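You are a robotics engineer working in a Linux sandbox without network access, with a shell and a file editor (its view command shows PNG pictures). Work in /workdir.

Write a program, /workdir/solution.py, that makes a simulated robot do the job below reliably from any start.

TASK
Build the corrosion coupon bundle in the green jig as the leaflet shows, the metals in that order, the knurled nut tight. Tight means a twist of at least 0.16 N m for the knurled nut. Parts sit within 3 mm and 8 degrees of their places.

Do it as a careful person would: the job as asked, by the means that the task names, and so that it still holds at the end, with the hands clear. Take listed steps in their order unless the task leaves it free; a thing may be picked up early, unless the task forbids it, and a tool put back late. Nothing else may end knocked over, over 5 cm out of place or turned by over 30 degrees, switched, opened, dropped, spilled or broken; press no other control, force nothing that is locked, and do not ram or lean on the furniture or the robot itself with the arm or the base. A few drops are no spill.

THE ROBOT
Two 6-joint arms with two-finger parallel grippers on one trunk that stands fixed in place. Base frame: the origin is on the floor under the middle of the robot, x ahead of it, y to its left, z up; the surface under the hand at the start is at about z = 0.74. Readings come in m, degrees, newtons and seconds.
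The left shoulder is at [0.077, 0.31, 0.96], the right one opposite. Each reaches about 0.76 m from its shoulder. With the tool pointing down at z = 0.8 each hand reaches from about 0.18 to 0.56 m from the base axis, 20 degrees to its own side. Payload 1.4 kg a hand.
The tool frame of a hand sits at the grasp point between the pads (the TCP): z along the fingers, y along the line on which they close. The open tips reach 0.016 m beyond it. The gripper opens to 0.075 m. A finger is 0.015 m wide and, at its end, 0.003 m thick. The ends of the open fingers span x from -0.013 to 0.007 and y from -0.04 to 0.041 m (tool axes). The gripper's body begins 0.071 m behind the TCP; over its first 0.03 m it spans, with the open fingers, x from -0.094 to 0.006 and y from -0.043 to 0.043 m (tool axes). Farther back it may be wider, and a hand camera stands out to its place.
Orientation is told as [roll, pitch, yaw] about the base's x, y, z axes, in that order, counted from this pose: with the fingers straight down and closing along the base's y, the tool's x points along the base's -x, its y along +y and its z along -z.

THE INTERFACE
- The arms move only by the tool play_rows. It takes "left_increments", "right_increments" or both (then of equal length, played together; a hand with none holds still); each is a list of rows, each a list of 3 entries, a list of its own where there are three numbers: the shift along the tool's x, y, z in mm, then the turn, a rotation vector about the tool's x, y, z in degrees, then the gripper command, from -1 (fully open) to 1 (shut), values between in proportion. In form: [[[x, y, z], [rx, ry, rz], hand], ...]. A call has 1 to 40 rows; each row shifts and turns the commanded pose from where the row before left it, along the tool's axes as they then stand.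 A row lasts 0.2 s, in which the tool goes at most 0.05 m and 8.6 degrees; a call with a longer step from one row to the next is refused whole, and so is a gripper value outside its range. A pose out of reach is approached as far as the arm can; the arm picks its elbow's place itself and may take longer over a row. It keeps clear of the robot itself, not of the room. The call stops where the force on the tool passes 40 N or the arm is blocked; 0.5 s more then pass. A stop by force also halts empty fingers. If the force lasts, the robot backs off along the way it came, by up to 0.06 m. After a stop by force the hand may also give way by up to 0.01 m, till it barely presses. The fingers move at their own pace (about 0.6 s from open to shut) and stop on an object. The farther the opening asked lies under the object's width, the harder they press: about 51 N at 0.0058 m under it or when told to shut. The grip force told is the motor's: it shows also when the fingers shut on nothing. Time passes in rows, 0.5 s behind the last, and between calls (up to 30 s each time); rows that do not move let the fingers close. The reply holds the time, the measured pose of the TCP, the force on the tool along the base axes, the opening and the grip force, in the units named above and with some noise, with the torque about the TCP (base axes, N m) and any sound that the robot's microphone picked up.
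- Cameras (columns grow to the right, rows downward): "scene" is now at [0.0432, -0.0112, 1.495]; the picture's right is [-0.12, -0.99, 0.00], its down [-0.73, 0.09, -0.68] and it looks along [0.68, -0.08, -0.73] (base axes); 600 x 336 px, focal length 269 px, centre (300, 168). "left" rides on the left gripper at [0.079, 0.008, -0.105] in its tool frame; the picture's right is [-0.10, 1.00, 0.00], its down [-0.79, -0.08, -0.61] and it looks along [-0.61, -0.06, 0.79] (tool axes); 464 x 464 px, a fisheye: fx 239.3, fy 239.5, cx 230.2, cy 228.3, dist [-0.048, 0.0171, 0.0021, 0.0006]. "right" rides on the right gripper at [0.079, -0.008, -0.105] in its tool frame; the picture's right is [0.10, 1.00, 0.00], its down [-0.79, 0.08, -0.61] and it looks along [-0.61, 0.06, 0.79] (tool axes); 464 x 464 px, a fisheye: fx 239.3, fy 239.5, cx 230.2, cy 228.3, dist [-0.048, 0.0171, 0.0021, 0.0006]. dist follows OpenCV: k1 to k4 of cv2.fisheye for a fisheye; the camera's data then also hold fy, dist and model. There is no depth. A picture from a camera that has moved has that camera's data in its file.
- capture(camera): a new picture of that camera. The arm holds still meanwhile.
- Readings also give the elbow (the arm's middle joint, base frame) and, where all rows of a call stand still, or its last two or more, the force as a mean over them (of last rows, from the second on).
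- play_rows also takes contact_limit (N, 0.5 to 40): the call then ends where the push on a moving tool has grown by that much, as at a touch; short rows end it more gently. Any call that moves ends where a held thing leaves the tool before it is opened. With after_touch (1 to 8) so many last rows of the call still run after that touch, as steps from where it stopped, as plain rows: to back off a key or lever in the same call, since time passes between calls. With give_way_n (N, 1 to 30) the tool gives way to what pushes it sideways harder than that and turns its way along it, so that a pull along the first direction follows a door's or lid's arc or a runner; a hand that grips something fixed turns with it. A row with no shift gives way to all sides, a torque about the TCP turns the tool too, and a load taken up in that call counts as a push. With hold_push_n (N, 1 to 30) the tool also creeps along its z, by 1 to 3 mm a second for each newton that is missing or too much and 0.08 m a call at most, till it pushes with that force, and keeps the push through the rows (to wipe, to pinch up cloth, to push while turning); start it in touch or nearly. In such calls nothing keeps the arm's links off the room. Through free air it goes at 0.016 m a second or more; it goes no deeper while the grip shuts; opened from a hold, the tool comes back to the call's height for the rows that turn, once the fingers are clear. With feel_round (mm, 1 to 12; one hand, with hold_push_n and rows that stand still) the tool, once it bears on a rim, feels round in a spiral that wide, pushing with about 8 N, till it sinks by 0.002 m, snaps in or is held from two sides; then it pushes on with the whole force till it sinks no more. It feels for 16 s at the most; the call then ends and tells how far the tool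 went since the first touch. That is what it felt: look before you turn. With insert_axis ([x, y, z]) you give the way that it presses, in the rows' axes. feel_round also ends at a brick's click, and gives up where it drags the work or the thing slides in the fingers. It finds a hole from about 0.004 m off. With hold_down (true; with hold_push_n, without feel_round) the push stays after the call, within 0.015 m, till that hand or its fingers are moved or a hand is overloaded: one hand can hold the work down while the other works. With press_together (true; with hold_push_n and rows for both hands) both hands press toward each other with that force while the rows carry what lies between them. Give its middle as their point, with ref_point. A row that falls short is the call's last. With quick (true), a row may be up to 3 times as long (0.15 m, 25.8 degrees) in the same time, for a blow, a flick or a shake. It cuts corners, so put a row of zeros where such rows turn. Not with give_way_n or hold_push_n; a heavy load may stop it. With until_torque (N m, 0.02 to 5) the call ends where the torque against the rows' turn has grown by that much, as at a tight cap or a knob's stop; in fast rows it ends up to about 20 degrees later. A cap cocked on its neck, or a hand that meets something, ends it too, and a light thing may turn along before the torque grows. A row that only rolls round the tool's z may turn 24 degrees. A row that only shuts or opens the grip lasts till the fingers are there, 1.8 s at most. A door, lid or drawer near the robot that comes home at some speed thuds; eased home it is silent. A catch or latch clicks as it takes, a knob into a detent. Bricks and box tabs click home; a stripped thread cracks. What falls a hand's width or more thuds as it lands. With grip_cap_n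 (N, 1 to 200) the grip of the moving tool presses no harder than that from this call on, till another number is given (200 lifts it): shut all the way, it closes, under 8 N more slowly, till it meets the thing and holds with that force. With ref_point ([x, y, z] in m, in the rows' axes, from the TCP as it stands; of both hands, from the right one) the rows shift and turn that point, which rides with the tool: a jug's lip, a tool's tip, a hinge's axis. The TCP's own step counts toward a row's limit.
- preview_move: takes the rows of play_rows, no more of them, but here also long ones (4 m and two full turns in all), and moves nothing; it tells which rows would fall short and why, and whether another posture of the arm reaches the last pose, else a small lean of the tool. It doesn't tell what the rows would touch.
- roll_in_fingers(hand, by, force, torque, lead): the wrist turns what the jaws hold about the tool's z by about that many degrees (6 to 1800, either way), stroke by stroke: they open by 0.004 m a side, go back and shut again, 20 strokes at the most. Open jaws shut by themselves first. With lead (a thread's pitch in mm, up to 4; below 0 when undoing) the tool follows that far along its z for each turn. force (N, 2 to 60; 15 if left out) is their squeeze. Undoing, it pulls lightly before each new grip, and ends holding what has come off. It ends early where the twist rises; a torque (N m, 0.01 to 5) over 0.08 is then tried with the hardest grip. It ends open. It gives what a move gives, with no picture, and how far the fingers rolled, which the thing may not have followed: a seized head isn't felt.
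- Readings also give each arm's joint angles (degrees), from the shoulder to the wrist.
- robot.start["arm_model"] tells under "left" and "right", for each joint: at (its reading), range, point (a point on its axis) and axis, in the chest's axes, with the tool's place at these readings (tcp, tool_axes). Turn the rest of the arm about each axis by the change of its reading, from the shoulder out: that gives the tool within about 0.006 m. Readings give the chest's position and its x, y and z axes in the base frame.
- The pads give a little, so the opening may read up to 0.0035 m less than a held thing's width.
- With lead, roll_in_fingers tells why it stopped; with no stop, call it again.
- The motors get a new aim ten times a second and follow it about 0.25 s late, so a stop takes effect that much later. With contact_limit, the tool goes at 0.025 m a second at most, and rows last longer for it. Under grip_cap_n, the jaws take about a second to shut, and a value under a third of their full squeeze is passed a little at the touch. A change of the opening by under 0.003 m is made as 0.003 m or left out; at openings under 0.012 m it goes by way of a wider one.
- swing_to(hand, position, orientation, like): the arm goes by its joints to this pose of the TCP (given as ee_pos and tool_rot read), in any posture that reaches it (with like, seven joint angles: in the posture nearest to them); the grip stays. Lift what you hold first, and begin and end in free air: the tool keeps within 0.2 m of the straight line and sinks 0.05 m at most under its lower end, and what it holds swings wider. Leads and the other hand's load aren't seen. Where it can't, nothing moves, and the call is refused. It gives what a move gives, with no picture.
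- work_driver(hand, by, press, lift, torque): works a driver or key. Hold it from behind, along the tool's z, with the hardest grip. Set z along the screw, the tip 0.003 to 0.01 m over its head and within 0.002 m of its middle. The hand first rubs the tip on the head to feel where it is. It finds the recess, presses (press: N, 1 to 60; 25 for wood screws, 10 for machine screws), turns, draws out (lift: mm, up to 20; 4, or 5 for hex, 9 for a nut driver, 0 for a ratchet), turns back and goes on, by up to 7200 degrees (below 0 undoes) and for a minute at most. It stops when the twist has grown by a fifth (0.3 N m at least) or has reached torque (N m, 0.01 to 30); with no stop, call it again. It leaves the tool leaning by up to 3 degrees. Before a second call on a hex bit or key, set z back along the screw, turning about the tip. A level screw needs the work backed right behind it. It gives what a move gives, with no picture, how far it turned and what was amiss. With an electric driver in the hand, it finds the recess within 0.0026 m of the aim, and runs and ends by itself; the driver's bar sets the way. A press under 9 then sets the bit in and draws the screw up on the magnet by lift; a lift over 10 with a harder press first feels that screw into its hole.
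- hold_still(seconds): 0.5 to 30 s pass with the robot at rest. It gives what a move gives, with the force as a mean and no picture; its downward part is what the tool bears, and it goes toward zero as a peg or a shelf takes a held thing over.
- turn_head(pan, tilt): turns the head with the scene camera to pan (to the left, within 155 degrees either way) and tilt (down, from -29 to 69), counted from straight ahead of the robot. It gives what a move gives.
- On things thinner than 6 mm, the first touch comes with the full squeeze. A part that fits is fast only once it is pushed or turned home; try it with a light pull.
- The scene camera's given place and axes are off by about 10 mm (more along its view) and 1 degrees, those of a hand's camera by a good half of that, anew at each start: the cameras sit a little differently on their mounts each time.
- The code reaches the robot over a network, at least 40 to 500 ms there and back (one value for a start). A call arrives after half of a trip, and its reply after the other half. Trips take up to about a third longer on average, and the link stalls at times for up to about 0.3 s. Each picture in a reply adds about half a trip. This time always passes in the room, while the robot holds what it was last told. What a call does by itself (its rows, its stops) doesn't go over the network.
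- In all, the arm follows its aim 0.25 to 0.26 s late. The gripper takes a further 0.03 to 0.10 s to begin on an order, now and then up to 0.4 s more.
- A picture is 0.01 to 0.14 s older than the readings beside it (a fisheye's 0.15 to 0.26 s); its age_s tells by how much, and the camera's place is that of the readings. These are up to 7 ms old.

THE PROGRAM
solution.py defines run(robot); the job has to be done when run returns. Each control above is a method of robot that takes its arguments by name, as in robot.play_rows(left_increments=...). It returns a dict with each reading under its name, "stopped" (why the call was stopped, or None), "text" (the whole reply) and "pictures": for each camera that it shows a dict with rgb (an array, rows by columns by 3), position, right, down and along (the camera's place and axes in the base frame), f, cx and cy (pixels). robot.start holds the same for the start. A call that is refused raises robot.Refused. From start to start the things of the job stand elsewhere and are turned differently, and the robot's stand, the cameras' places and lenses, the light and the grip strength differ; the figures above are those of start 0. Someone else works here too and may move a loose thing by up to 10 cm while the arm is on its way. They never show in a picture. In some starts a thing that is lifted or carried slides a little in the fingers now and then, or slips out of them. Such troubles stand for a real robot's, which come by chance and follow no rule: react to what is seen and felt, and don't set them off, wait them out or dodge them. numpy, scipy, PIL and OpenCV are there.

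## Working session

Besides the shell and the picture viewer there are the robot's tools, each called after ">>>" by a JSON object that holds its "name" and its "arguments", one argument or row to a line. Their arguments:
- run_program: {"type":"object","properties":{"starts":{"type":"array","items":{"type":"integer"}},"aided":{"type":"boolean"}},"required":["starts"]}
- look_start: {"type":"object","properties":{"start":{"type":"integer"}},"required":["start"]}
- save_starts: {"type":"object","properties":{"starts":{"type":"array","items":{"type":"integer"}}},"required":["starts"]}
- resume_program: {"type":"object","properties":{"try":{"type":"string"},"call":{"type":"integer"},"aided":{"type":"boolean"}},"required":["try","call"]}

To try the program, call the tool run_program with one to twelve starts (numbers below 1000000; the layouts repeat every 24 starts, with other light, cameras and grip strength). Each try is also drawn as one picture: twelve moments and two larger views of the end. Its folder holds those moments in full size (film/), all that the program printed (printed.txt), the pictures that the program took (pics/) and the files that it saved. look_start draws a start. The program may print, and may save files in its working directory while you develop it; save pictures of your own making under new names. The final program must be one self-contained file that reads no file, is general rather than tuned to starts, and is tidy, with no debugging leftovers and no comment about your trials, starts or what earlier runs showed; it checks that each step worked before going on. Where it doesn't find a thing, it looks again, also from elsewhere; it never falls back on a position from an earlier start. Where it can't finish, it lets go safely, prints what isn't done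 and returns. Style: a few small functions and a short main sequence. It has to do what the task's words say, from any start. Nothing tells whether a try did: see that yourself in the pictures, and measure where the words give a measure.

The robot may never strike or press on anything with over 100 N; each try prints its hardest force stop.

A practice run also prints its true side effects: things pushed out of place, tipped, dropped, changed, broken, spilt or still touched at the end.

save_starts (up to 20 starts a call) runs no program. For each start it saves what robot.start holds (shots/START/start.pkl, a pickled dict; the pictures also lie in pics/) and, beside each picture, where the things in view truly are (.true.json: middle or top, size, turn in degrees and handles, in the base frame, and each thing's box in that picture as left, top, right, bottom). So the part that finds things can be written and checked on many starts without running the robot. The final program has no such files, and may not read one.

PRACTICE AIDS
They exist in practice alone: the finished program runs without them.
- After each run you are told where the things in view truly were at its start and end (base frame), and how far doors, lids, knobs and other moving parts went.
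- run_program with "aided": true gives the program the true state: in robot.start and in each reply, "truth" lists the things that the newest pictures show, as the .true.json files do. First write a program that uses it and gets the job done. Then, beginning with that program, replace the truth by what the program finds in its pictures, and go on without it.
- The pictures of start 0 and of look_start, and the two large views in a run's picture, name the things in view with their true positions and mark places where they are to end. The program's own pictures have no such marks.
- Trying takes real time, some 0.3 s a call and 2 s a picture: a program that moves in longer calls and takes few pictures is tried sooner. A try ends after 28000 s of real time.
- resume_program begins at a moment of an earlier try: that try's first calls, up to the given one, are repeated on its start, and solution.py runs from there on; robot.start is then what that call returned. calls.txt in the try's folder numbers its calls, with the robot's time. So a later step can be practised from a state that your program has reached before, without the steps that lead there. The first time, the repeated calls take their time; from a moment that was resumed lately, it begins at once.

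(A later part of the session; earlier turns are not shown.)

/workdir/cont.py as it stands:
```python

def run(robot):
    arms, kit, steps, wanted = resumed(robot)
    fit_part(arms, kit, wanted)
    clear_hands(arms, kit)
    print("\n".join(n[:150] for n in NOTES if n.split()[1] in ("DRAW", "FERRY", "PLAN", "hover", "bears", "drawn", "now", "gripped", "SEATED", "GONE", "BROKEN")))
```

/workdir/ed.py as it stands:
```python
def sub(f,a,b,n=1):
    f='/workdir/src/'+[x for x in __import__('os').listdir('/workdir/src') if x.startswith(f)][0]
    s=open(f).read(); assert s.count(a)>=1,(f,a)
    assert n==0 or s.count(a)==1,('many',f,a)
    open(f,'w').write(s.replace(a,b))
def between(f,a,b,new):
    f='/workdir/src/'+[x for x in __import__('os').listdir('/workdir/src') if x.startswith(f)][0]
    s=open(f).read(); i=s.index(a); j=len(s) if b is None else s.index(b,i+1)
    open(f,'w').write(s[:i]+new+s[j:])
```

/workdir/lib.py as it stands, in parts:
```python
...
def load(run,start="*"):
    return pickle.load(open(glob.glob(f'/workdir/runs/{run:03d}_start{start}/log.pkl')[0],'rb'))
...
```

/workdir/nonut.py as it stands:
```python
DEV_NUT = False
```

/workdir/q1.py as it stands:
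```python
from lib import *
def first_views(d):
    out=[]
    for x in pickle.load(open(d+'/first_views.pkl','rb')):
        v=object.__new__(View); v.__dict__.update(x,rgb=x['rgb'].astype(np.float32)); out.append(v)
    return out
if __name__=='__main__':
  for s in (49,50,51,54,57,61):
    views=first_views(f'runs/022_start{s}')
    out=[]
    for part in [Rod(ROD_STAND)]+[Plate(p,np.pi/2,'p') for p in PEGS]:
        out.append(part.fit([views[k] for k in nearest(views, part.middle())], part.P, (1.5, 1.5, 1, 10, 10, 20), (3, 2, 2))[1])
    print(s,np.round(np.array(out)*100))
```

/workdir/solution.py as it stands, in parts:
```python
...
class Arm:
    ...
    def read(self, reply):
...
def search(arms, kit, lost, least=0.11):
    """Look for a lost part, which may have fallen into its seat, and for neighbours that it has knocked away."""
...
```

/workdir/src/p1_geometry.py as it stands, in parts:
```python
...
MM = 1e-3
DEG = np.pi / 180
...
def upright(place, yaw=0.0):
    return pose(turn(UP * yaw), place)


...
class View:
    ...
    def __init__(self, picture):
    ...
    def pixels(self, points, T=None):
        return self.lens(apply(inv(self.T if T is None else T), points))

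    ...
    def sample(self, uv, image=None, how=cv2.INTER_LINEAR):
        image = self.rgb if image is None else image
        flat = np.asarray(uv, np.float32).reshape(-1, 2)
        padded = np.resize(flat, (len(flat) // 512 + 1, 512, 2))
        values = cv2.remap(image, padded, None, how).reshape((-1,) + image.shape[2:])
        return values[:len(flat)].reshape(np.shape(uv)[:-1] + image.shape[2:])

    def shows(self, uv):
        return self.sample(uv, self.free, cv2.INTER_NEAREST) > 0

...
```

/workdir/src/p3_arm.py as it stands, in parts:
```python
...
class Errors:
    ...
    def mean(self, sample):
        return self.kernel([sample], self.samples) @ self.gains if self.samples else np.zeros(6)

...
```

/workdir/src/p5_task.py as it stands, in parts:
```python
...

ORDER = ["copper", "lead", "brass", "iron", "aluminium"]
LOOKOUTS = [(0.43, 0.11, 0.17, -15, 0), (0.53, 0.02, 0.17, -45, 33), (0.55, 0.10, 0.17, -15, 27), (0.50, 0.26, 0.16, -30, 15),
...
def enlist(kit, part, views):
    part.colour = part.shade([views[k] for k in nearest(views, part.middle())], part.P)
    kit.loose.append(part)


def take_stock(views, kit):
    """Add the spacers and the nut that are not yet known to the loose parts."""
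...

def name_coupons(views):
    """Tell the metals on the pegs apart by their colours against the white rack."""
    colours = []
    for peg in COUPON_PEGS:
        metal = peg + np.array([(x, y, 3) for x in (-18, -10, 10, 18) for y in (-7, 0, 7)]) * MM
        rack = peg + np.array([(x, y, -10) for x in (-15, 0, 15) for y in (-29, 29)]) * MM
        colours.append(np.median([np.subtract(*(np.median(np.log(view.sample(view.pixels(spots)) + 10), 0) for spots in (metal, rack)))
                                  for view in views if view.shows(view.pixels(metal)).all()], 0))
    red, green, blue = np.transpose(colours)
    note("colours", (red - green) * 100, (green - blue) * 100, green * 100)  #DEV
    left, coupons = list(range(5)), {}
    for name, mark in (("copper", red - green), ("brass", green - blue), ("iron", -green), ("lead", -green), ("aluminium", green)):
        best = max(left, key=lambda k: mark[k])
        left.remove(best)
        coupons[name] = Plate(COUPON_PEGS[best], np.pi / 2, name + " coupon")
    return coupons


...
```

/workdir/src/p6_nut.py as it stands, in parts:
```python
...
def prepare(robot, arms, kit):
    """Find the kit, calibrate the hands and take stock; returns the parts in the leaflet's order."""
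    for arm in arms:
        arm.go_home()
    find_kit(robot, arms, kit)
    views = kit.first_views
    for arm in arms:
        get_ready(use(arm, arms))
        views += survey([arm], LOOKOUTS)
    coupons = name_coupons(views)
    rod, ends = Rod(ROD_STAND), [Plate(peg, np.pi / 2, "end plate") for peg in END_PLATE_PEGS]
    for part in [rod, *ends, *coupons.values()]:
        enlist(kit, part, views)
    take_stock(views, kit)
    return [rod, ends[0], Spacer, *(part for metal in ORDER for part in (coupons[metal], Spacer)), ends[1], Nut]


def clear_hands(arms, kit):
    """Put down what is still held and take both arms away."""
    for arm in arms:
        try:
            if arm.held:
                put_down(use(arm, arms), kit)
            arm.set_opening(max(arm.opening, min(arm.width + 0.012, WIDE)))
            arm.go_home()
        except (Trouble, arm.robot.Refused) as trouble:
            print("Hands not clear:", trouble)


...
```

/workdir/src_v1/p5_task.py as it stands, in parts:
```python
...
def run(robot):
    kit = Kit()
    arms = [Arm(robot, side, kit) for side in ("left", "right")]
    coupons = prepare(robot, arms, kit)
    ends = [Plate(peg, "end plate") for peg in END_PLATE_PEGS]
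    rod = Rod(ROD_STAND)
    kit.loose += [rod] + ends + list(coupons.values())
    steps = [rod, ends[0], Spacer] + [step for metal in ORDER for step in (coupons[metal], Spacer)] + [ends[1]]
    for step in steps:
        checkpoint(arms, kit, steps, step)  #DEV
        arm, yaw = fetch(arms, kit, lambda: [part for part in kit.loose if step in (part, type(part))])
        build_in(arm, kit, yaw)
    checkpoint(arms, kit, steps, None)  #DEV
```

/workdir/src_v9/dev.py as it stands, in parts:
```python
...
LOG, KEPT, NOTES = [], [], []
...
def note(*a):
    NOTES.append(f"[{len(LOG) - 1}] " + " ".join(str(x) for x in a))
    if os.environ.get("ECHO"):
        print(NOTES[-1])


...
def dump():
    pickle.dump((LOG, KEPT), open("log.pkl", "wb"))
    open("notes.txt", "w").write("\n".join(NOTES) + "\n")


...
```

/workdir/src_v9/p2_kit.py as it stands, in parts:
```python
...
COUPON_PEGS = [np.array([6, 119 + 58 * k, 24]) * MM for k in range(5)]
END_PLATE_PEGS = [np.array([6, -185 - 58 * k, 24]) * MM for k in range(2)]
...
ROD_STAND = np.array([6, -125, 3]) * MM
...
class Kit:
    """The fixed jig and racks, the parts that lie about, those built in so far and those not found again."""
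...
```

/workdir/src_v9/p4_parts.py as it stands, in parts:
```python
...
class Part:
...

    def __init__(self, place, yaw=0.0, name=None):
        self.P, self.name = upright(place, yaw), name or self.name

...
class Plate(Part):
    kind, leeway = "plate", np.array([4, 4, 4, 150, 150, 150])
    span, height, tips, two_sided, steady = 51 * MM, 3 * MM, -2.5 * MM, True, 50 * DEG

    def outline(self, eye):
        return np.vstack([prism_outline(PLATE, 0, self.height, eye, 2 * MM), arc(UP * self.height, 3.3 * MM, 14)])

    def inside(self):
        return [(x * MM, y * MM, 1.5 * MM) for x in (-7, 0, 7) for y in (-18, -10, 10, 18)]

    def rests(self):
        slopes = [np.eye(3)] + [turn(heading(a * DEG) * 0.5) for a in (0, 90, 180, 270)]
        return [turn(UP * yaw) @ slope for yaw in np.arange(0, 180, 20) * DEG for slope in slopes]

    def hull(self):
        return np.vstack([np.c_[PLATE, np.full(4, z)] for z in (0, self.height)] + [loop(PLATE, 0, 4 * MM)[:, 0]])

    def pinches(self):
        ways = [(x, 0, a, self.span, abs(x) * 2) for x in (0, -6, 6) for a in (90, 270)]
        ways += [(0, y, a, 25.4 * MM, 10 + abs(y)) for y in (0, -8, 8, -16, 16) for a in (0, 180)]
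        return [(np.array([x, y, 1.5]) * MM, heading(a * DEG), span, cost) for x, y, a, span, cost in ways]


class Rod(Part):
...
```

```bash
cd /workdir && python - <<'E'
from ed import *
between('p5','    red, green, blue = np.transpose(colours)','def find_again','''    red, green, blue = np.transpose(colours)
    by_warmth = np.argsort(red - blue)
    grey, warm = by_warmth[:3], by_warmth[3:]
    hue = np.arctan2(*(tint[warm] - np.median(tint[grey]) for tint in (red - green, green - blue)))
    note("colours", (red - blue) * 100, hue / DEG, green * 100)  #DEV
    places = zip(("iron", "lead", "aluminium", "brass", "copper"), [*grey[green[grey].argsort()], *warm[hue.argsort()]])
    return {name: Plate(COUPON_PEGS[k], np.pi / 2, name + " coupon") for name, k in places}


''')
E
cat > t7.py <<'E'
from q1 import *
import copy,re
def burn(v,g):
    w=copy.copy(v); w.rgb=np.clip(v.rgb*g,0,254).astype(np.float32); return w
want={'lead':119,'iron':177,'copper':235,'aluminium':293,'brass':351}
rows=[]
for d in sorted(glob.glob('runs/0[23]*')):
    if not os.path.exists(d+'/first_views.pkl') or d.endswith('033_start149'): continue
    vs=first_views(d)
    g=275/np.mean([np.median(v.rgb[v.free>0].mean(1)) for v in vs[:7]])
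    for tag,ws in (('plain',vs),('burn',[burn(v,g) for v in vs[:7]]+vs[7:])):
        NOTES.clear(); got={n:round(p.P[1,3]/MM) for n,p in name_coupons(ws).items()}
        w,h,b=[np.array(x.split(),float) for x in re.findall(r'\[(.*?)\]',NOTES[0])[1:]]
        rows.append((tag,got==want,min(w[2],w[4])-max(w[0],w[1],w[3]),abs(h[0]-h[1]),b[0]-b[1],b[3]-b[0],d))
        if got!=want: print(d,tag,NOTES[0])
for tag in ('plain','burn'):
    R=[r for r in rows if r[0]==tag]; A=np.array([r[2:6] for r in R])
    print(tag,len(R),'right',sum(r[1] for r in R),'least margins (warmth, hue, lead-iron, alu-lead)',A.min(0),'median',np.median(A,0))
E
export OMP_NUM_THREADS=1; time python t7.py
```

```text
runs/032_start160 burn [-1] colours [-7.3 -2.7 36.  -4.3 52. ] [ 8.9 10.5] [-31.2 -95.4  -4.3   2.1 -11.2]
runs/033_start161 burn [-1] colours [-10.4   0.7  64.7  -2.9  55.1] [12.5  9.8] [ -31.2 -102.7   -7.3    5.6   -8.1]
runs/034_start171 burn [-1] colours [ -8.8  -0.4  47.9 -23.3  69. ] [10.7 13.5] [-33.6 -97.4  -6.   14.9 -13.7]
plain 77 right 77 least margins (warmth, hue, lead-iron, alu-lead) [41.2 16.8 17.8 41.1] median [72.4 28.9 73.9 57.5]
burn 77 right 74 least margins (warmth, hue, lead-iron, alu-lead) [34.5  0.9 25.2 23.5] median [60.7 17.9 73.4 39.1]
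real	0m5.455s
user	0m4.336s
sys	0m0.733s
```

```bash
cd /workdir && cat > t8.py <<'E'
from q1 import *
import copy,re
def burn(v,g):
    w=copy.copy(v); w.rgb=np.clip(v.rgb*g,0,254).astype(np.float32); return w
def samples(views,peg):
    metal = peg + np.array([(x, y, 3) for x in (-18, -10, 10, 18) for y in (-7, 0, 7)]) * MM
    rack = peg + np.array([(x, y, -10) for x in (-15, 0, 15) for y in (-29, 29)]) * MM
    return np.array([[np.median(view.sample(view.pixels(spots)),0) for spots in (metal,rack)] for view in views if view.shows(view.pixels(metal)).all()])
D={}
for d in sorted(glob.glob('runs/0[23]*')):
    if not os.path.exists(d+'/first_views.pkl') or d.endswith('033_start149'): continue
    vs=first_views(d)
    g=[275/np.mean([np.median(v.rgb[v.free>0].mean(1)) for v in vs[7*h:7*h+7]]) for h in (0,1)]
    for tag,ws in (('plain',vs),('burn',[burn(v,g[0]) for v in vs[:7]]+vs[7:]),('both',[burn(v,g[k//7]) for k,v in enumerate(vs)])):
        D[d,tag]=[samples(ws,peg) for peg in COUPON_PEGS]
pickle.dump(D,open('t8.pkl','wb'))
for key in (('runs/034_start172','plain'),('runs/033_start161','burn'),('runs/033_start161','plain')):
    print(key)
    for k in (2,4): print(' ',' | '.join('%d %d %d / %d'%(*s[0],s[1][1]) for s in D[key][k]))
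print('plain: brightest copper red',np.sort([np.median(v[2][:,0,0]) for k,v in D.items() if k[1]=='plain'])[-8:])
E
export OMP_NUM_THREADS=1; python t8.py
```

```text
('runs/034_start172', 'plain')
  140 84 54 / 164 | 121 72 46 / 114 | 174 107 70 / 164 | 156 94 61 / 172 | 126 83 61 / 78 | 130 84 64 / 59 | 121 80 55 / 55 | 122 90 76 / 64 | 122 87 71 / 92
  127 109 53 / 167 | 138 118 56 / 155 | 150 129 62 / 142 | 137 116 55 / 136 | 130 111 54 / 169 | 122 110 69 / 130 | 130 121 78 / 137 | 116 108 67 / 123 | 126 122 99 / 137 | 125 118 88 / 152
('runs/033_start161', 'burn')
  254 180 95 / 254 | 254 177 92 / 254 | 254 235 128 / 254 | 254 212 113 / 254 | 177 165 149 / 167 | 159 89 50 / 128 | 164 94 52 / 95 | 158 90 50 / 87 | 145 89 58 / 73
  254 233 90 / 254 | 254 254 115 / 254 | 254 254 137 / 254 | 165 162 151 / 160 | 150 120 56 / 142 | 158 127 63 / 143 | 145 121 76 / 137
('runs/033_start161', 'plain')
  209 121 64 / 224 | 206 119 62 / 193 | 247 158 86 / 220 | 233 142 76 / 230 | 177 165 149 / 167 | 159 89 50 / 128 | 164 94 52 / 95 | 158 90 50 / 87 | 145 89 58 / 73
  193 157 61 / 214 | 237 199 77 / 197 | 250 217 92 / 217 | 165 162 151 / 160 | 150 120 56 / 142 | 158 127 63 / 143 | 145 121 76 / 137
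plain: brightest copper red [190.6 192.7 195.3 195.4 196.4 199.1 226.1 227.8]
```

```bash
cd /workdir && python - <<'E'
from ed import *
between('p5','def name_coupons','def find_again','''def name_coupons(coupons):
    """Tell the metals apart: the three grey ones by their brightness, the two others by their hue."""
    red, green, blue = np.transpose([coupon.colour for coupon in coupons])
    grey, warm = np.split(np.argsort(red - blue), [3])
    hue = np.arctan2(*(tint[warm] - np.median(tint[grey]) for tint in (red - green, green - blue)))
    note("colours", (red - blue) * 100, hue / DEG, green * 100)  #DEV
    for metal, k in zip(("iron", "lead", "aluminium", "brass", "copper"), [*grey[green[grey].argsort()], *warm[hue.argsort()]]):
        coupons[k].name = metal + " coupon"


''')
between('p6','    coupons = name_coupons','def clear_hands','''    rod = Rod(ROD_STAND)
    ends, coupons = ([Plate(peg, np.pi / 2) for peg in pegs] for pegs in (END_PLATE_PEGS, COUPON_PEGS))
    for part in [rod, *ends, *coupons]:
        enlist(kit, part, views)
    name_coupons(coupons)
    coupons.sort(key=lambda coupon: ORDER.index(coupon.name))
    take_stock(views, kit)
    return [rod, ends[0], Spacer, *(part for coupon in coupons for part in (coupon, Spacer)), ends[1], Nut]


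''')
sub('p5','ORDER = ["copper", "lead", "brass", "iron", "aluminium"]','ORDER = ["copper coupon", "lead coupon", "brass coupon", "iron coupon", "aluminium coupon"]')
sub('p4_','''    def __init__(self, place, yaw=0.0, name=None):
        self.P, self.name = upright(place, yaw), name or self.name''','''    def __init__(self, place, yaw=0.0):
        self.P = upright(place, yaw)''')
sub('p4_','''    kind, leeway = "plate", np.array([4, 4, 4, 150, 150, 150])''','''    name, kind, leeway = "end plate", "plate", np.array([4, 4, 4, 150, 150, 150])''')
E
cat > t7.py <<'E'
from q1 import *
import copy,re
def burn(v,g):
    w=copy.copy(v); w.rgb=np.clip(v.rgb*g,0,254).astype(np.float32); return w
want=['lead','iron','copper','aluminium','brass']
rows=[]
for d in sorted(glob.glob('runs/0[23]*')):
    if not os.path.exists(d+'/first_views.pkl') or d.endswith('033_start149'): continue
    vs=first_views(d)
    g=[275/np.mean([np.median(v.rgb[v.free>0].mean(1)) for v in vs[7*h:7*h+7]]) for h in (0,1)]
    for tag,ws in (('plain',vs),('burn',[burn(v,g[0]) for v in vs[:7]]+vs[7:]),('burnR',vs[:7]+[burn(v,g[1]) for v in vs[7:]]),('both',[burn(v,g[k//7]) for k,v in enumerate(vs)])):
        kit=Kit(); cs=[Plate(p,np.pi/2) for p in COUPON_PEGS]
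        for c in cs: enlist(kit,c,ws)
        NOTES.clear(); name_coupons(cs); got=[c.name.split()[0] for c in cs]
        w,h,b=[np.array(x.split(),float) for x in re.findall(r'\[(.*?)\]',NOTES[0])[1:]]
        rows.append((tag,got==want,min(w[2],w[4])-max(w[0],w[1],w[3]),abs(h[0]-h[1]),b[0]-b[1],b[3]-b[0],d))
        if got!=want: print(d,tag,NOTES[0])
for tag in ('plain','burn','burnR','both'):
    R=[r for r in rows if r[0]==tag]; A=np.array([r[2:6] for r in R])
    print(tag,len(R),'right',sum(r[1] for r in R),'least margins (warmth, hue, lead-iron, alu-lead)',A.min(0),'median',np.median(A,0),[R[k][6][5:] for k in A.argmin(0)])
E
export OMP_NUM_THREADS=1; time python t7.py; grep -n "Plate(\|Rod(\|RodTip(" src/*.py inject.py cont.py nonut.py
```

```text
plain 77 right 77 least margins (warmth, hue, lead-iron, alu-lead) [79.4 27.5 55.7 43.1] median [96.7 29.6 79.3 64.1] ['030_start114', '031_start138', '025_start92', '030_start114']
burn 77 right 77 least margins (warmth, hue, lead-iron, alu-lead) [56.6 17.3 56.9 20. ] median [81.7 26.5 78.7 43.9] ['033_start144', '033_start150', '025_start92', '022_start51']
burnR 77 right 77 least margins (warmth, hue, lead-iron, alu-lead) [79.4 23.3 56.9 41.2] median [96.7 29.1 80.4 60.8] ['030_start114', '034_start167', '025_start92', '030_start114']
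both 77 right 77 least margins (warmth, hue, lead-iron, alu-lead) [56.6 17.3 57.4 20. ] median [81.6 26.4 81.5 41. ] ['033_start144', '033_start150', '025_start92', '022_start51']
src/p4_parts.py:110:class Plate(Part):
src/p4_parts.py:133:class Rod(Part):
src/p4_parts.py:161:class RodTip(Part):
src/p5_task.py:405:                P, share = RodTip(aim).fit([view], upright(mouth(part)), (1.5, 1.5, 0.1, 10, 10, 1), (4, 2, 2))
src/p6_nut.py:151:    rod = Rod(ROD_STAND)
src/p6_nut.py:152:    ends, coupons = ([Plate(peg, np.pi / 2) for peg in pegs] for pegs in (END_PLATE_PEGS, COUPON_PEGS))
real	0m28.778s
user	0m28.404s
sys	0m0.331s
```

```bash
cd /workdir && cat build.py && python build.py final && python - <<'E'
import ast,re,collections
src=open('solution.py').read(); tree=ast.parse(src)
words=collections.Counter(re.findall(r'[A-Za-z_]\w*',src))
for n in ast.walk(tree):
    if isinstance(n,(ast.FunctionDef,ast.ClassDef)) and words[n.name]<2: print('unused def',n.name)
    if isinstance(n,ast.FunctionDef):
        st={x.id for x in ast.walk(n) if isinstance(x,ast.Name) and isinstance(x.ctx,ast.Store)}|{a.arg for a in n.args.args}
        ld={x.id for x in ast.walk(n) if isinstance(x,ast.Name) and isinstance(x.ctx,ast.Load)}
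        for v in st-ld-{'_','self'}: print('unused local',n.name,v)
for n in tree.body:
    if isinstance(n,ast.Assign):
        for t in ast.walk(n.targets[0]):
            if isinstance(t,ast.Name) and words[t.id]<2: print('unused const',t.id)
sa={x.attr for x in ast.walk(tree) if isinstance(x,ast.Attribute) and isinstance(x.ctx,ast.Store)}
la={x.attr for x in ast.walk(tree) if isinstance(x,ast.Attribute) and isinstance(x.ctx,ast.Load)}
print('attrs never read',sa-la)
import builtins
defined={n.name for n in ast.walk(tree) if isinstance(n,(ast.FunctionDef,ast.ClassDef))}|{x.id for x in ast.walk(tree) if isinstance(x,ast.Name) and isinstance(x.ctx,ast.Store)}|{a.arg for a in ast.walk(tree) if isinstance(a,ast.arg)}|{(a.asname or a.name) for a in ast.walk(tree) if isinstance(a,ast.alias)}|set(dir(builtins))|{h.name for h in ast.walk(tree) if isinstance(h,ast.ExceptHandler)}
print('undefined',{x.id for x in ast.walk(tree) if isinstance(x,ast.Name)}-defined)
print('longest line',max(map(len,src.splitlines())),'over 130:',sum(len(l)>130 for l in src.splitlines()))
print([l for l in src.splitlines() if re.search(r'\bopen\(|note\(|DEV|truth|pickle|start \d',l)])
print(sorted(((n.end_lineno-n.lineno+1,n.name) for n in ast.walk(tree) if isinstance(n,ast.FunctionDef)),reverse=True)[:8])
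E
head -30 solution.py
```

```text
import sys,glob,re
# build.py final | build.py dev [extra.py]
parts=''.join(open(f).read() for f in sorted(glob.glob('/workdir/src/p*.py')))
if sys.argv[1]=='final':
    parts=''.join(l for l in parts.splitlines(True) if '#DEV' not in l)
else:
    parts+=open('/workdir/src/dev.py').read()+''.join(open(f).read() for f in sys.argv[2:])+'\nrun = recorded(run)\n'
open('/workdir/solution.py','w').write(parts)
compile(parts,'solution.py','exec'); print(len(parts.splitlines()),'lines')
1740 lines
attrs never read set()
undefined set()
longest line 144 over 130: 11
[]
[(41, 'enter'), (36, 'fit_edges'), (26, 'pick_up'), (25, 'rings_in'), (25, 'plan_to_middle'), (22, 'screw_down'), (20, 'locate'), (19, 'stray_pose')]
from collections import namedtuple
from itertools import islice, product

import cv2
import numpy as np
from scipy.linalg import block_diag
from scipy.ndimage import gaussian_filter1d
from scipy.optimize import lsq_linear
from scipy.spatial.transform import Rotation

MM = 1e-3
DEG = np.pi / 180
TABLE_Z = 0.74
GLARE = 245
UP = np.array([0.0, 0.0, 1.0])
RANDOM = np.random.default_rng(0)


class Trouble(Exception):
    """A step that cannot be finished."""


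class Mislaid(Trouble):
    """A part is not where it was thought to be."""


# ---------------------------------------------------------------- geometry

def pose(R=None, p=(0, 0, 0)):
    T = np.eye(4)
```

```bash
cd /workdir && python - <<'E'
from ed import *
sub('p1','''from collections import namedtuple
''','''"""Build the corrosion coupon bundle in the green jig and tighten its knurled nut.

The jig and the racks are the landmarks: each picture from a hand is matched to their edges, which tells where the hand truly is.
Every part is looked at before it is gripped, in the fingers and in its seat; one that is missed or dropped is searched for.
"""
from collections import namedtuple
''')
E
python build.py final && python -c "import solution" && cp solution.py final_v1.py && rm -rf src_v10 && cp -r src src_v10 && python - <<'E'
import pickle,glob,re,collections
C=collections.Counter()
for d in sorted(glob.glob('runs/034*')):
    log,_=pickle.load(open(d+'/log.pkl','rb'))
    keys=set(k for l in log for k in l[2])
    for l in log:
        for m in re.findall(r'(?im)^.*(?:sound|crack|thud|click).*$',l[2].get('text','')): C[re.sub(r'[\d.]+','#',m)[:120]]+=1
    f=max(max(abs(x) for x in l[2].get(s+'_contact_force',[0])) for l in log for s in('left','right'))
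    print(d[5:],'largest force reading',f)
print(C)
E
```

```text
1745 lines
034_start149 largest force reading 13.2
034_start166 largest force reading 14.7
034_start167 largest force reading 13.4
034_start168 largest force reading 11.7
034_start169 largest force reading 12.0
034_start170 largest force reading 10.5
034_start171 largest force reading 11.9
034_start172 largest force reading 11.5
034_start173 largest force reading 13.3
034_start174 largest force reading 11.5
034_start175 largest force reading 10.9
034_start176 largest force reading 11.6
Counter()
```

>>> {"name": "run_program", "arguments": {
  "starts": [177,178,179,180,181,182,183,184,185,186,187,188]
}}

```text
start 177: the program ran to its end; ended at 1488 s after 690 calls; force stops 0; side effects: none; picture: runs/035_start177/film.png
truly, at the start (base frame, m): tie rod middle [0.511, -0.225, 0.79], turned -90.0 degrees; end plate middle [0.511, -0.285, 0.766], turned 0.0 degrees; copper coupon middle [0.511, 0.135, 0.766], turned 0.0 degrees; lead coupon middle [0.511, 0.019, 0.766], turned 0.0 degrees; brass coupon middle [0.511, 0.251, 0.766], turned 0.0 degrees; spacer middle [0.429, 0.307, 0.744], turned 153.0 degrees; iron coupon middle [0.511, 0.077, 0.766], turned 0.0 degrees; aluminium coupon middle [0.511, 0.193, 0.766], turned 0.0 degrees; end plate middle [0.511, -0.343, 0.766], turned 0.0 degrees; knurled nut middle [0.324, -0.216, 0.746], turned 101.0 degrees
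truly, at the end (base frame, m): end plate middle [0.505, -0.1, 0.762], turned -91.0 degrees; copper coupon middle [0.505, -0.1, 0.773], turned 90.0 degrees; lead coupon middle [0.505, -0.1, 0.784], turned -90.0 degrees; brass coupon middle [0.505, -0.1, 0.795], turned 90.0 degrees; iron coupon middle [0.505, -0.1, 0.806], turned -90.0 degrees; aluminium coupon middle [0.505, -0.1, 0.817], turned 91.0 degrees; end plate middle [0.505, -0.1, 0.828], turned 92.0 degrees; knurled nut middle [0.505, -0.1, 0.837], turned 118.0 degrees
The bundle is built and the nut is tight.

start 178: the program ran to its end; ended at 1210 s after 608 calls; force stops 0; side effects: none; picture: runs/035_start178/film.png
truly, at the start (base frame, m): tie rod middle [0.511, -0.125, 0.79], turned -90.0 degrees; end plate middle [0.511, -0.185, 0.766], turned 0.0 degrees; copper coupon middle [0.511, 0.235, 0.766], turned 0.0 degrees; lead coupon middle [0.511, 0.119, 0.766], turned 0.0 degrees; brass coupon middle [0.511, 0.351, 0.766], turned 0.0 degrees; iron coupon middle [0.511, 0.177, 0.766], turned 0.0 degrees; spacer middle [0.456, 0.437, 0.744], turned -172.0 degrees; aluminium coupon middle [0.511, 0.293, 0.766], turned 0.0 degrees; spacer middle [0.414, 0.1, 0.744], turned -60.0 degrees; end plate middle [0.511, -0.243, 0.766], turned 0.0 degrees; knurled nut middle [0.665, -0.093, 0.746], turned 21.0 degrees
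truly, at the end (base frame, m): end plate middle [0.505, 0.0, 0.762], turned -89.0 degrees; copper coupon middle [0.505, 0.0, 0.773], turned 91.0 degrees; lead coupon middle [0.505, 0.0, 0.784], turned 92.0 degrees; brass coupon middle [0.505, 0.0, 0.795], turned -88.0 degrees; iron coupon middle [0.505, 0.0, 0.806], turned 92.0 degrees; aluminium coupon middle [0.505, 0.0, 0.817], turned 92.0 degrees; end plate middle [0.505, 0.0, 0.828], turned -89.0 degrees; knurled nut middle [0.505, 0.0, 0.837], turned 45.0 degrees
The bundle is built and the nut is tight.

start 179: the program ran to its end; ended at 1721 s after 700 calls; force stops 0; side effects: none; picture: runs/035_start179/film.png
truly, at the start (base frame, m): tie rod middle [0.511, -0.175, 0.79], turned -90.0 degrees; end plate middle [0.511, -0.235, 0.766], turned 0.0 degrees; copper coupon middle [0.511, 0.185, 0.766], turned 0.0 degrees; spacer middle [0.407, -0.445, 0.744], turned -162.0 degrees; lead coupon middle [0.511, 0.069, 0.766], turned 0.0 degrees; brass coupon middle [0.511, 0.301, 0.766], turned 0.0 degrees; spacer middle [0.361, 0.288, 0.744], turned -102.0 degrees; iron coupon middle [0.511, 0.127, 0.766], turned 0.0 degrees; aluminium coupon middle [0.511, 0.243, 0.766], turned 0.0 degrees; end plate middle [0.511, -0.293, 0.766], turned 0.0 degrees; knurled nut middle [0.357, -0.339, 0.746], turned 143.0 degrees
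truly, at the end (base frame, m): end plate middle [0.505, -0.05, 0.762], turned -91.0 degrees; copper coupon middle [0.505, -0.051, 0.773], turned 89.0 degrees; spacer middle [0.505, -0.05, 0.778], turned -131.0 degrees; lead coupon middle [0.505, -0.05, 0.784], turned 88.0 degrees; spacer middle [0.505, -0.05, 0.767], turned -88.0 degrees; brass coupon middle [0.505, -0.051, 0.795], turned -91.0 degrees; spacer middle [0.505, -0.05, 0.789], turned 68.0 degrees; iron coupon middle [0.505, -0.05, 0.806], turned 89.0 degrees; spacer middle [0.505, -0.05, 0.823], turned 165.0 degrees; aluminium coupon middle [0.505, -0.05, 0.817], turned 89.0 degrees; spacer middle [0.505, -0.05, 0.8], turned -39.0 degrees; end plate middle [0.505, -0.05, 0.828], turned -91.0 degrees; knurled nut middle [0.505, -0.05, 0.837], turned -166.0 degrees
The bundle is built and the nut is tight.

start 180: the program ran to its end; ended at 1386 s after 648 calls; force stops 0; side effects: none; picture: runs/035_start180/film.png
truly, at the start (base frame, m): tie rod middle [0.511, -0.225, 0.79], turned -90.0 degrees; end plate middle [0.511, -0.285, 0.766], turned 0.0 degrees; copper coupon middle [0.511, 0.135, 0.766], turned 0.0 degrees; lead coupon middle [0.511, 0.019, 0.766], turned 0.0 degrees; brass coupon middle [0.511, 0.251, 0.766], turned 0.0 degrees; spacer middle [0.398, 0.142, 0.744], turned 108.0 degrees; iron coupon middle [0.511, 0.077, 0.766], turned 0.0 degrees; aluminium coupon middle [0.511, 0.193, 0.766], turned 0.0 degrees; spacer middle [0.381, 0.223, 0.744], turned 17.0 degrees; end plate middle [0.511, -0.343, 0.766], turned 0.0 degrees; knurled nut middle [0.406, -0.088, 0.746], turned 104.0 degrees
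truly, at the end (base frame, m): tie rod middle [0.505, -0.1, 0.795], turned -94.0 degrees; end plate middle [0.505, -0.1, 0.762], turned 91.0 degrees; copper coupon middle [0.505, -0.1, 0.773], turned 91.0 degrees; lead coupon middle [0.505, -0.1, 0.784], turned 92.0 degrees; brass coupon middle [0.505, -0.1, 0.795], turned 91.0 degrees; iron coupon middle [0.504, -0.1, 0.806], turned 91.0 degrees; spacer middle [0.505, -0.1, 0.823], turned 125.0 degrees; aluminium coupon middle [0.505, -0.1, 0.817], turned 90.0 degrees; end plate middle [0.506, -0.1, 0.828], turned 87.0 degrees; knurled nut middle [0.505, -0.1, 0.837], turned 80.0 degrees
The bundle is built and the nut is tight.

start 181: the program ran to its end; ended at 1828 s after 718 calls; force stops 0; side effects: none; picture: runs/035_start181/film.png
truly, at the start (base frame, m): tie rod middle [0.511, -0.225, 0.79], turned -90.0 degrees; end plate middle [0.511, -0.285, 0.766], turned 0.0 degrees; copper coupon middle [0.511, 0.135, 0.766], turned 0.0 degrees; lead coupon middle [0.511, 0.019, 0.766], turned 0.0 degrees; spacer middle [0.444, -0.156, 0.744], turned 104.0 degrees; brass coupon middle [0.511, 0.251, 0.766], turned 0.0 degrees; spacer middle [0.316, 0.19, 0.744], turned -173.0 degrees; iron coupon middle [0.511, 0.077, 0.766], turned 0.0 degrees; spacer middle [0.421, 0.267, 0.744], turned 157.0 degrees; aluminium coupon middle [0.511, 0.193, 0.766], turned 0.0 degrees; end plate middle [0.511, -0.343, 0.766], turned 0.0 degrees; knurled nut middle [0.779, -0.332, 0.746], turned -2.0 degrees
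truly, at the end (base frame, m): tie rod middle [0.505, -0.1, 0.795], turned -94.0 degrees; end plate middle [0.505, -0.1, 0.762], turned -91.0 degrees; copper coupon middle [0.505, -0.1, 0.773], turned 89.0 degrees; lead coupon middle [0.505, -0.1, 0.784], turned 90.0 degrees; brass coupon middle [0.505, -0.1, 0.795], turned 91.0 degrees; iron coupon middle [0.505, -0.1, 0.806], turned -88.0 degrees; spacer middle [0.505, -0.1, 0.823], turned 119.0 degrees; aluminium coupon middle [0.505, -0.1, 0.817], turned 92.0 degrees; end plate middle [0.504, -0.1, 0.828], turned 93.0 degrees; knurled nut middle [0.505, -0.1, 0.837], turned 34.0 degrees
The bundle is built and the nut is tight.

start 182: the program ran to its end; ended at 1368 s after 678 calls; force stops 0; side effects: none; picture: runs/035_start182/film.png
truly, at the start (base frame, m): tie rod middle [0.511, -0.225, 0.79], turned -90.0 degrees; end plate middle [0.511, -0.285, 0.766], turned 0.0 degrees; spacer middle [0.385, -0.356, 0.744], turned 38.0 degrees; copper coupon middle [0.511, 0.135, 0.766], turned 0.0 degrees; lead coupon middle [0.511, 0.019, 0.766], turned 0.0 degrees; brass coupon middle [0.511, 0.251, 0.766], turned 0.0 degrees; iron coupon middle [0.511, 0.077, 0.766], turned 0.0 degrees; spacer middle [0.398, 0.121, 0.744], turned 55.0 degrees; aluminium coupon middle [0.511, 0.193, 0.766], turned 0.0 degrees; end plate middle [0.511, -0.343, 0.766], turned 0.0 degrees; knurled nut middle [0.636, -0.244, 0.746], turned -78.0 degrees
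truly, at the end (base frame, m): end plate middle [0.505, -0.1, 0.762], turned -91.0 degrees; copper coupon middle [0.505, -0.1, 0.773], turned 89.0 degrees; spacer middle [0.505, -0.1, 0.823], turned 170.0 degrees; lead coupon middle [0.505, -0.1, 0.784], turned 89.0 degrees; brass coupon middle [0.505, -0.1, 0.795], turned 89.0 degrees; iron coupon middle [0.505, -0.1, 0.806], turned 89.0 degrees; aluminium coupon middle [0.505, -0.1, 0.817], turned 89.0 degrees; end plate middle [0.505, -0.1, 0.828], turned 89.0 degrees; knurled nut middle [0.505, -0.1, 0.837], turned -47.0 degrees
The bundle is built and the nut is tight.

start 183: the program ran to its end; ended at 1238 s after 631 calls; force stops 0; side effects: none; picture: runs/035_start183/film.png
truly, at the start (base frame, m): tie rod middle [0.511, -0.225, 0.79], turned -90.0 degrees; end plate middle [0.511, -0.285, 0.766], turned 0.0 degrees; spacer middle [0.38, -0.37, 0.744], turned -9.0 degrees; copper coupon middle [0.511, 0.135, 0.766], turned 0.0 degrees; lead coupon middle [0.511, 0.019, 0.766], turned 0.0 degrees; spacer middle [0.451, -0.472, 0.744], turned 148.0 degrees; brass coupon middle [0.511, 0.251, 0.766], turned 0.0 degrees; iron coupon middle [0.511, 0.077, 0.766], turned 0.0 degrees; spacer middle [0.464, 0.319, 0.744], turned 158.0 degrees; aluminium coupon middle [0.511, 0.193, 0.766], turned 0.0 degrees; end plate middle [0.511, -0.343, 0.766], turned 0.0 degrees; knurled nut middle [0.422, -0.156, 0.746], turned 98.0 degrees
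truly, at the end (base frame, m): tie rod middle [0.505, -0.1, 0.795], turned -94.0 degrees; end plate middle [0.505, -0.1, 0.762], turned -89.0 degrees; copper coupon middle [0.505, -0.1, 0.773], turned 91.0 degrees; lead coupon middle [0.505, -0.1, 0.784], turned 91.0 degrees; brass coupon middle [0.505, -0.1, 0.795], turned 91.0 degrees; iron coupon middle [0.505, -0.1, 0.806], turned -88.0 degrees; spacer middle [0.505, -0.1, 0.823], turned 114.0 degrees; aluminium coupon middle [0.505, -0.1, 0.817], turned 92.0 degrees; end plate middle [0.505, -0.1, 0.828], turned 90.0 degrees; knurled nut middle [0.505, -0.1, 0.837], turned 89.0 degrees
The bundle is built and the nut is tight.

start 184: the program ran to its end; ended at 1051 s after 478 calls; force stops 0; side effects: none; picture: runs/035_start184/film.png
truly, at the start (base frame, m): tie rod middle [0.511, -0.125, 0.79], turned -90.0 degrees; end plate middle [0.511, -0.185, 0.766], turned 0.0 degrees; spacer middle [0.462, -0.318, 0.744], turned 4.0 degrees; copper coupon middle [0.511, 0.235, 0.766], turned 0.0 degrees; spacer middle [0.548, -0.376, 0.744], turned -88.0 degrees; lead coupon middle [0.511, 0.119, 0.766], turned 0.0 degrees; spacer middle [0.508, -0.439, 0.744], turned 11.0 degrees; brass coupon middle [0.511, 0.351, 0.766], turned 0.0 degrees; iron coupon middle [0.511, 0.177, 0.766], turned 0.0 degrees; spacer middle [0.431, 0.047, 0.744], turned -123.0 degrees; aluminium coupon middle [0.511, 0.293, 0.766], turned 0.0 degrees; end plate middle [0.511, -0.243, 0.766], turned 0.0 degrees
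truly, at the end (base frame, m): tie rod middle [0.505, 0.0, 0.795], turned -90.0 degrees; end plate middle [0.505, 0.0, 0.762], turned -90.0 degrees; copper coupon middle [0.505, 0.0, 0.773], turned 89.0 degrees; lead coupon middle [0.505, 0.0, 0.784], turned 90.0 degrees; brass coupon middle [0.505, 0.0, 0.795], turned -90.0 degrees; iron coupon middle [0.505, 0.0, 0.806], turned 90.0 degrees; spacer middle [0.455, 0.016, 0.746], turned -117.0 degrees; aluminium coupon middle [0.505, 0.0, 0.817], turned 90.0 degrees; end plate middle [0.511, -0.243, 0.766], turned 0.0 degrees
Not done: no spacer was found where the fingers can take it. Built in so far: tie rod, end plate, spacer, copper coupon, spacer, lead coupon, spacer, brass coupon, spacer, iron coupon, spacer, aluminium coupon.

start 185: the program ran to its end; ended at 1362 s after 634 calls; force stops 0; side effects: none; picture: runs/035_start185/film.png
truly, at the start (base frame, m): tie rod middle [0.511, -0.175, 0.79], turned -90.0 degrees; end plate middle [0.511, -0.235, 0.766], turned 0.0 degrees; copper coupon middle [0.511, 0.185, 0.766], turned 0.0 degrees; spacer middle [0.402, -0.436, 0.744], turned -86.0 degrees; lead coupon middle [0.511, 0.069, 0.766], turned 0.0 degrees; spacer middle [0.334, -0.023, 0.744], turned -111.0 degrees; brass coupon middle [0.511, 0.301, 0.766], turned 0.0 degrees; iron coupon middle [0.511, 0.127, 0.766], turned 0.0 degrees; aluminium coupon middle [0.511, 0.243, 0.766], turned 0.0 degrees; end plate middle [0.511, -0.293, 0.766], turned 0.0 degrees; knurled nut middle [0.597, -0.285, 0.746], turned 174.0 degrees
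truly, at the end (base frame, m): tie rod middle [0.505, -0.05, 0.795], turned -94.0 degrees; end plate middle [0.505, -0.05, 0.762], turned -89.0 degrees; spacer middle [0.505, -0.05, 0.823], turned -114.0 degrees; copper coupon middle [0.506, -0.05, 0.773], turned 89.0 degrees; lead coupon middle [0.505, -0.05, 0.784], turned 90.0 degrees; brass coupon middle [0.505, -0.05, 0.795], turned 90.0 degrees; iron coupon middle [0.505, -0.05, 0.806], turned 89.0 degrees; aluminium coupon middle [0.505, -0.05, 0.817], turned 90.0 degrees; end plate middle [0.505, -0.05, 0.828], turned 91.0 degrees; knurled nut middle [0.505, -0.05, 0.837], turned -152.0 degrees
The bundle is built and the nut is tight.

start 186: the program ran to its end; ended at 1623 s after 771 calls; force stops 0; side effects: none; picture: runs/035_start186/film.png
truly, at the start (base frame, m): tie rod middle [0.511, -0.225, 0.79], turned -90.0 degrees; end plate middle [0.511, -0.285, 0.766], turned 0.0 degrees; spacer middle [0.374, -0.198, 0.744], turned -134.0 degrees; copper coupon middle [0.511, 0.135, 0.766], turned 0.0 degrees; spacer middle [0.456, -0.041, 0.744], turned -50.0 degrees; lead coupon middle [0.511, 0.019, 0.766], turned 0.0 degrees; brass coupon middle [0.511, 0.251, 0.766], turned 0.0 degrees; spacer middle [0.41, 0.173, 0.744], turned -11.0 degrees; iron coupon middle [0.511, 0.077, 0.766], turned 0.0 degrees; aluminium coupon middle [0.511, 0.193, 0.766], turned 0.0 degrees; end plate middle [0.511, -0.343, 0.766], turned 0.0 degrees; knurled nut middle [0.362, -0.292, 0.746], turned -27.0 degrees
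truly, at the end (base frame, m): tie rod middle [0.505, -0.1, 0.795], turned -94.0 degrees; end plate middle [0.505, -0.1, 0.762], turned -90.0 degrees; copper coupon middle [0.505, -0.1, 0.773], turned 89.0 degrees; lead coupon middle [0.505, -0.1, 0.784], turned 89.0 degrees; brass coupon middle [0.505, -0.1, 0.795], turned 89.0 degrees; iron coupon middle [0.505, -0.1, 0.806], turned 89.0 degrees; spacer middle [0.505, -0.1, 0.823], turned 18.0 degrees; aluminium coupon middle [0.505, -0.1, 0.817], turned 89.0 degrees; end plate middle [0.506, -0.1, 0.828], turned 88.0 degrees; knurled nut middle [0.505, -0.1, 0.837], turned 10.0 degrees
The bundle is built and the nut is tight.

start 187: the program ran to its end; ended at 1389 s after 631 calls; force stops 0; side effects: none; picture: runs/035_start187/film.png
truly, at the start (base frame, m): tie rod middle [0.511, -0.275, 0.79], turned -90.0 degrees; end plate middle [0.511, -0.335, 0.766], turned 0.0 degrees; copper coupon middle [0.511, 0.085, 0.766], turned 0.0 degrees; lead coupon middle [0.511, -0.031, 0.766], turned 0.0 degrees; spacer middle [0.469, -0.082, 0.744], turned 55.0 degrees; brass coupon middle [0.511, 0.201, 0.766], turned 0.0 degrees; iron coupon middle [0.511, 0.027, 0.766], turned 0.0 degrees; spacer middle [0.406, -0.103, 0.744], turned 44.0 degrees; aluminium coupon middle [0.511, 0.143, 0.766], turned 0.0 degrees; spacer middle [0.373, 0.22, 0.744], turned -78.0 degrees; end plate middle [0.511, -0.393, 0.766], turned 0.0 degrees; knurled nut middle [0.631, -0.273, 0.746], turned 42.0 degrees
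truly, at the end (base frame, m): tie rod middle [0.505, -0.15, 0.795], turned -86.0 degrees; end plate middle [0.505, -0.15, 0.762], turned 88.0 degrees; spacer middle [0.505, -0.15, 0.811], turned -56.0 degrees; copper coupon middle [0.504, -0.15, 0.773], turned 90.0 degrees; lead coupon middle [0.505, -0.15, 0.784], turned -90.0 degrees; brass coupon middle [0.505, -0.15, 0.795], turned 90.0 degrees; iron coupon middle [0.505, -0.15, 0.806], turned -89.0 degrees; aluminium coupon middle [0.505, -0.15, 0.817], turned 92.0 degrees; spacer middle [0.505, -0.15, 0.8], turned -138.0 degrees; end plate middle [0.505, -0.15, 0.828], turned 92.0 degrees; knurled nut middle [0.505, -0.15, 0.837], turned 68.0 degrees
The bundle is built and the nut is tight.

start 188: the program ran to its end; ended at 2401 s after 1144 calls; force stops 0; side effects: none; picture: runs/035_start188/film.png
truly, at the start (base frame, m): tie rod middle [0.511, -0.175, 0.79], turned -90.0 degrees; end plate middle [0.511, -0.235, 0.766], turned 0.0 degrees; copper coupon middle [0.511, 0.185, 0.766], turned 0.0 degrees; lead coupon middle [0.511, 0.069, 0.766], turned 0.0 degrees; spacer middle [0.412, -0.087, 0.744], turned 164.0 degrees; brass coupon middle [0.511, 0.301, 0.766], turned 0.0 degrees; iron coupon middle [0.511, 0.127, 0.766], turned 0.0 degrees; aluminium coupon middle [0.511, 0.243, 0.766], turned 0.0 degrees; end plate middle [0.511, -0.293, 0.766], turned 0.0 degrees; knurled nut middle [0.403, -0.453, 0.746], turned -51.0 degrees
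truly, at the end (base frame, m): 
Not done: the spacer could not be brought to the jig. Built in so far: tie rod, end plate, spacer, copper coupon, spacer, lead coupon, spacer, brass coupon, spacer, iron coupon, spacer, aluminium coupon.
```

```bash
cd /workdir && ls runs/035_start184 runs/035_start188 && ls runs/035_start184/pics | wc -l && ls runs/035_start184/pics | head -5 && head -12 runs/035_start184/calls.txt | cut -c1-260 && cat runs/035_start184/pics/$(ls runs/035_start184/pics | grep json | sed -n 20p)
```

```text
runs/035_start184:
calls.txt
film
film.png
pics
printed.txt
solution.py

runs/035_start188:
calls.txt
film
film.png
pics
printed.txt
solution.py
356
000_left.json
000_left.png
000_right.json
000_right.png
000_scene.json
1 3.8 s play_rows
2 6.0 s play_rows
3 9.2 s play_rows
4 11.4 s play_rows
5 11.5 s capture
6 13.8 s play_rows
7 13.9 s capture
8 18.5 s play_rows
9 18.6 s capture
10 20.6 s play_rows
11 20.7 s capture
12 23.8 s play_rows
{"position": [0.4195, -0.3242, 0.9809], "right": [-0.5954, 0.8029, -0.0313], "down": [0.4943, 0.3967, 0.7736], "along": [0.6335, 0.4451, -0.6329], "f": 239.3, "cx": 230.2, "cy": 228.3, "fy": 239.5, "dist": [-0.048, 0.0171, 0.0021, 0.0006], "model": "fisheye", "age_s": 0.161}
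```

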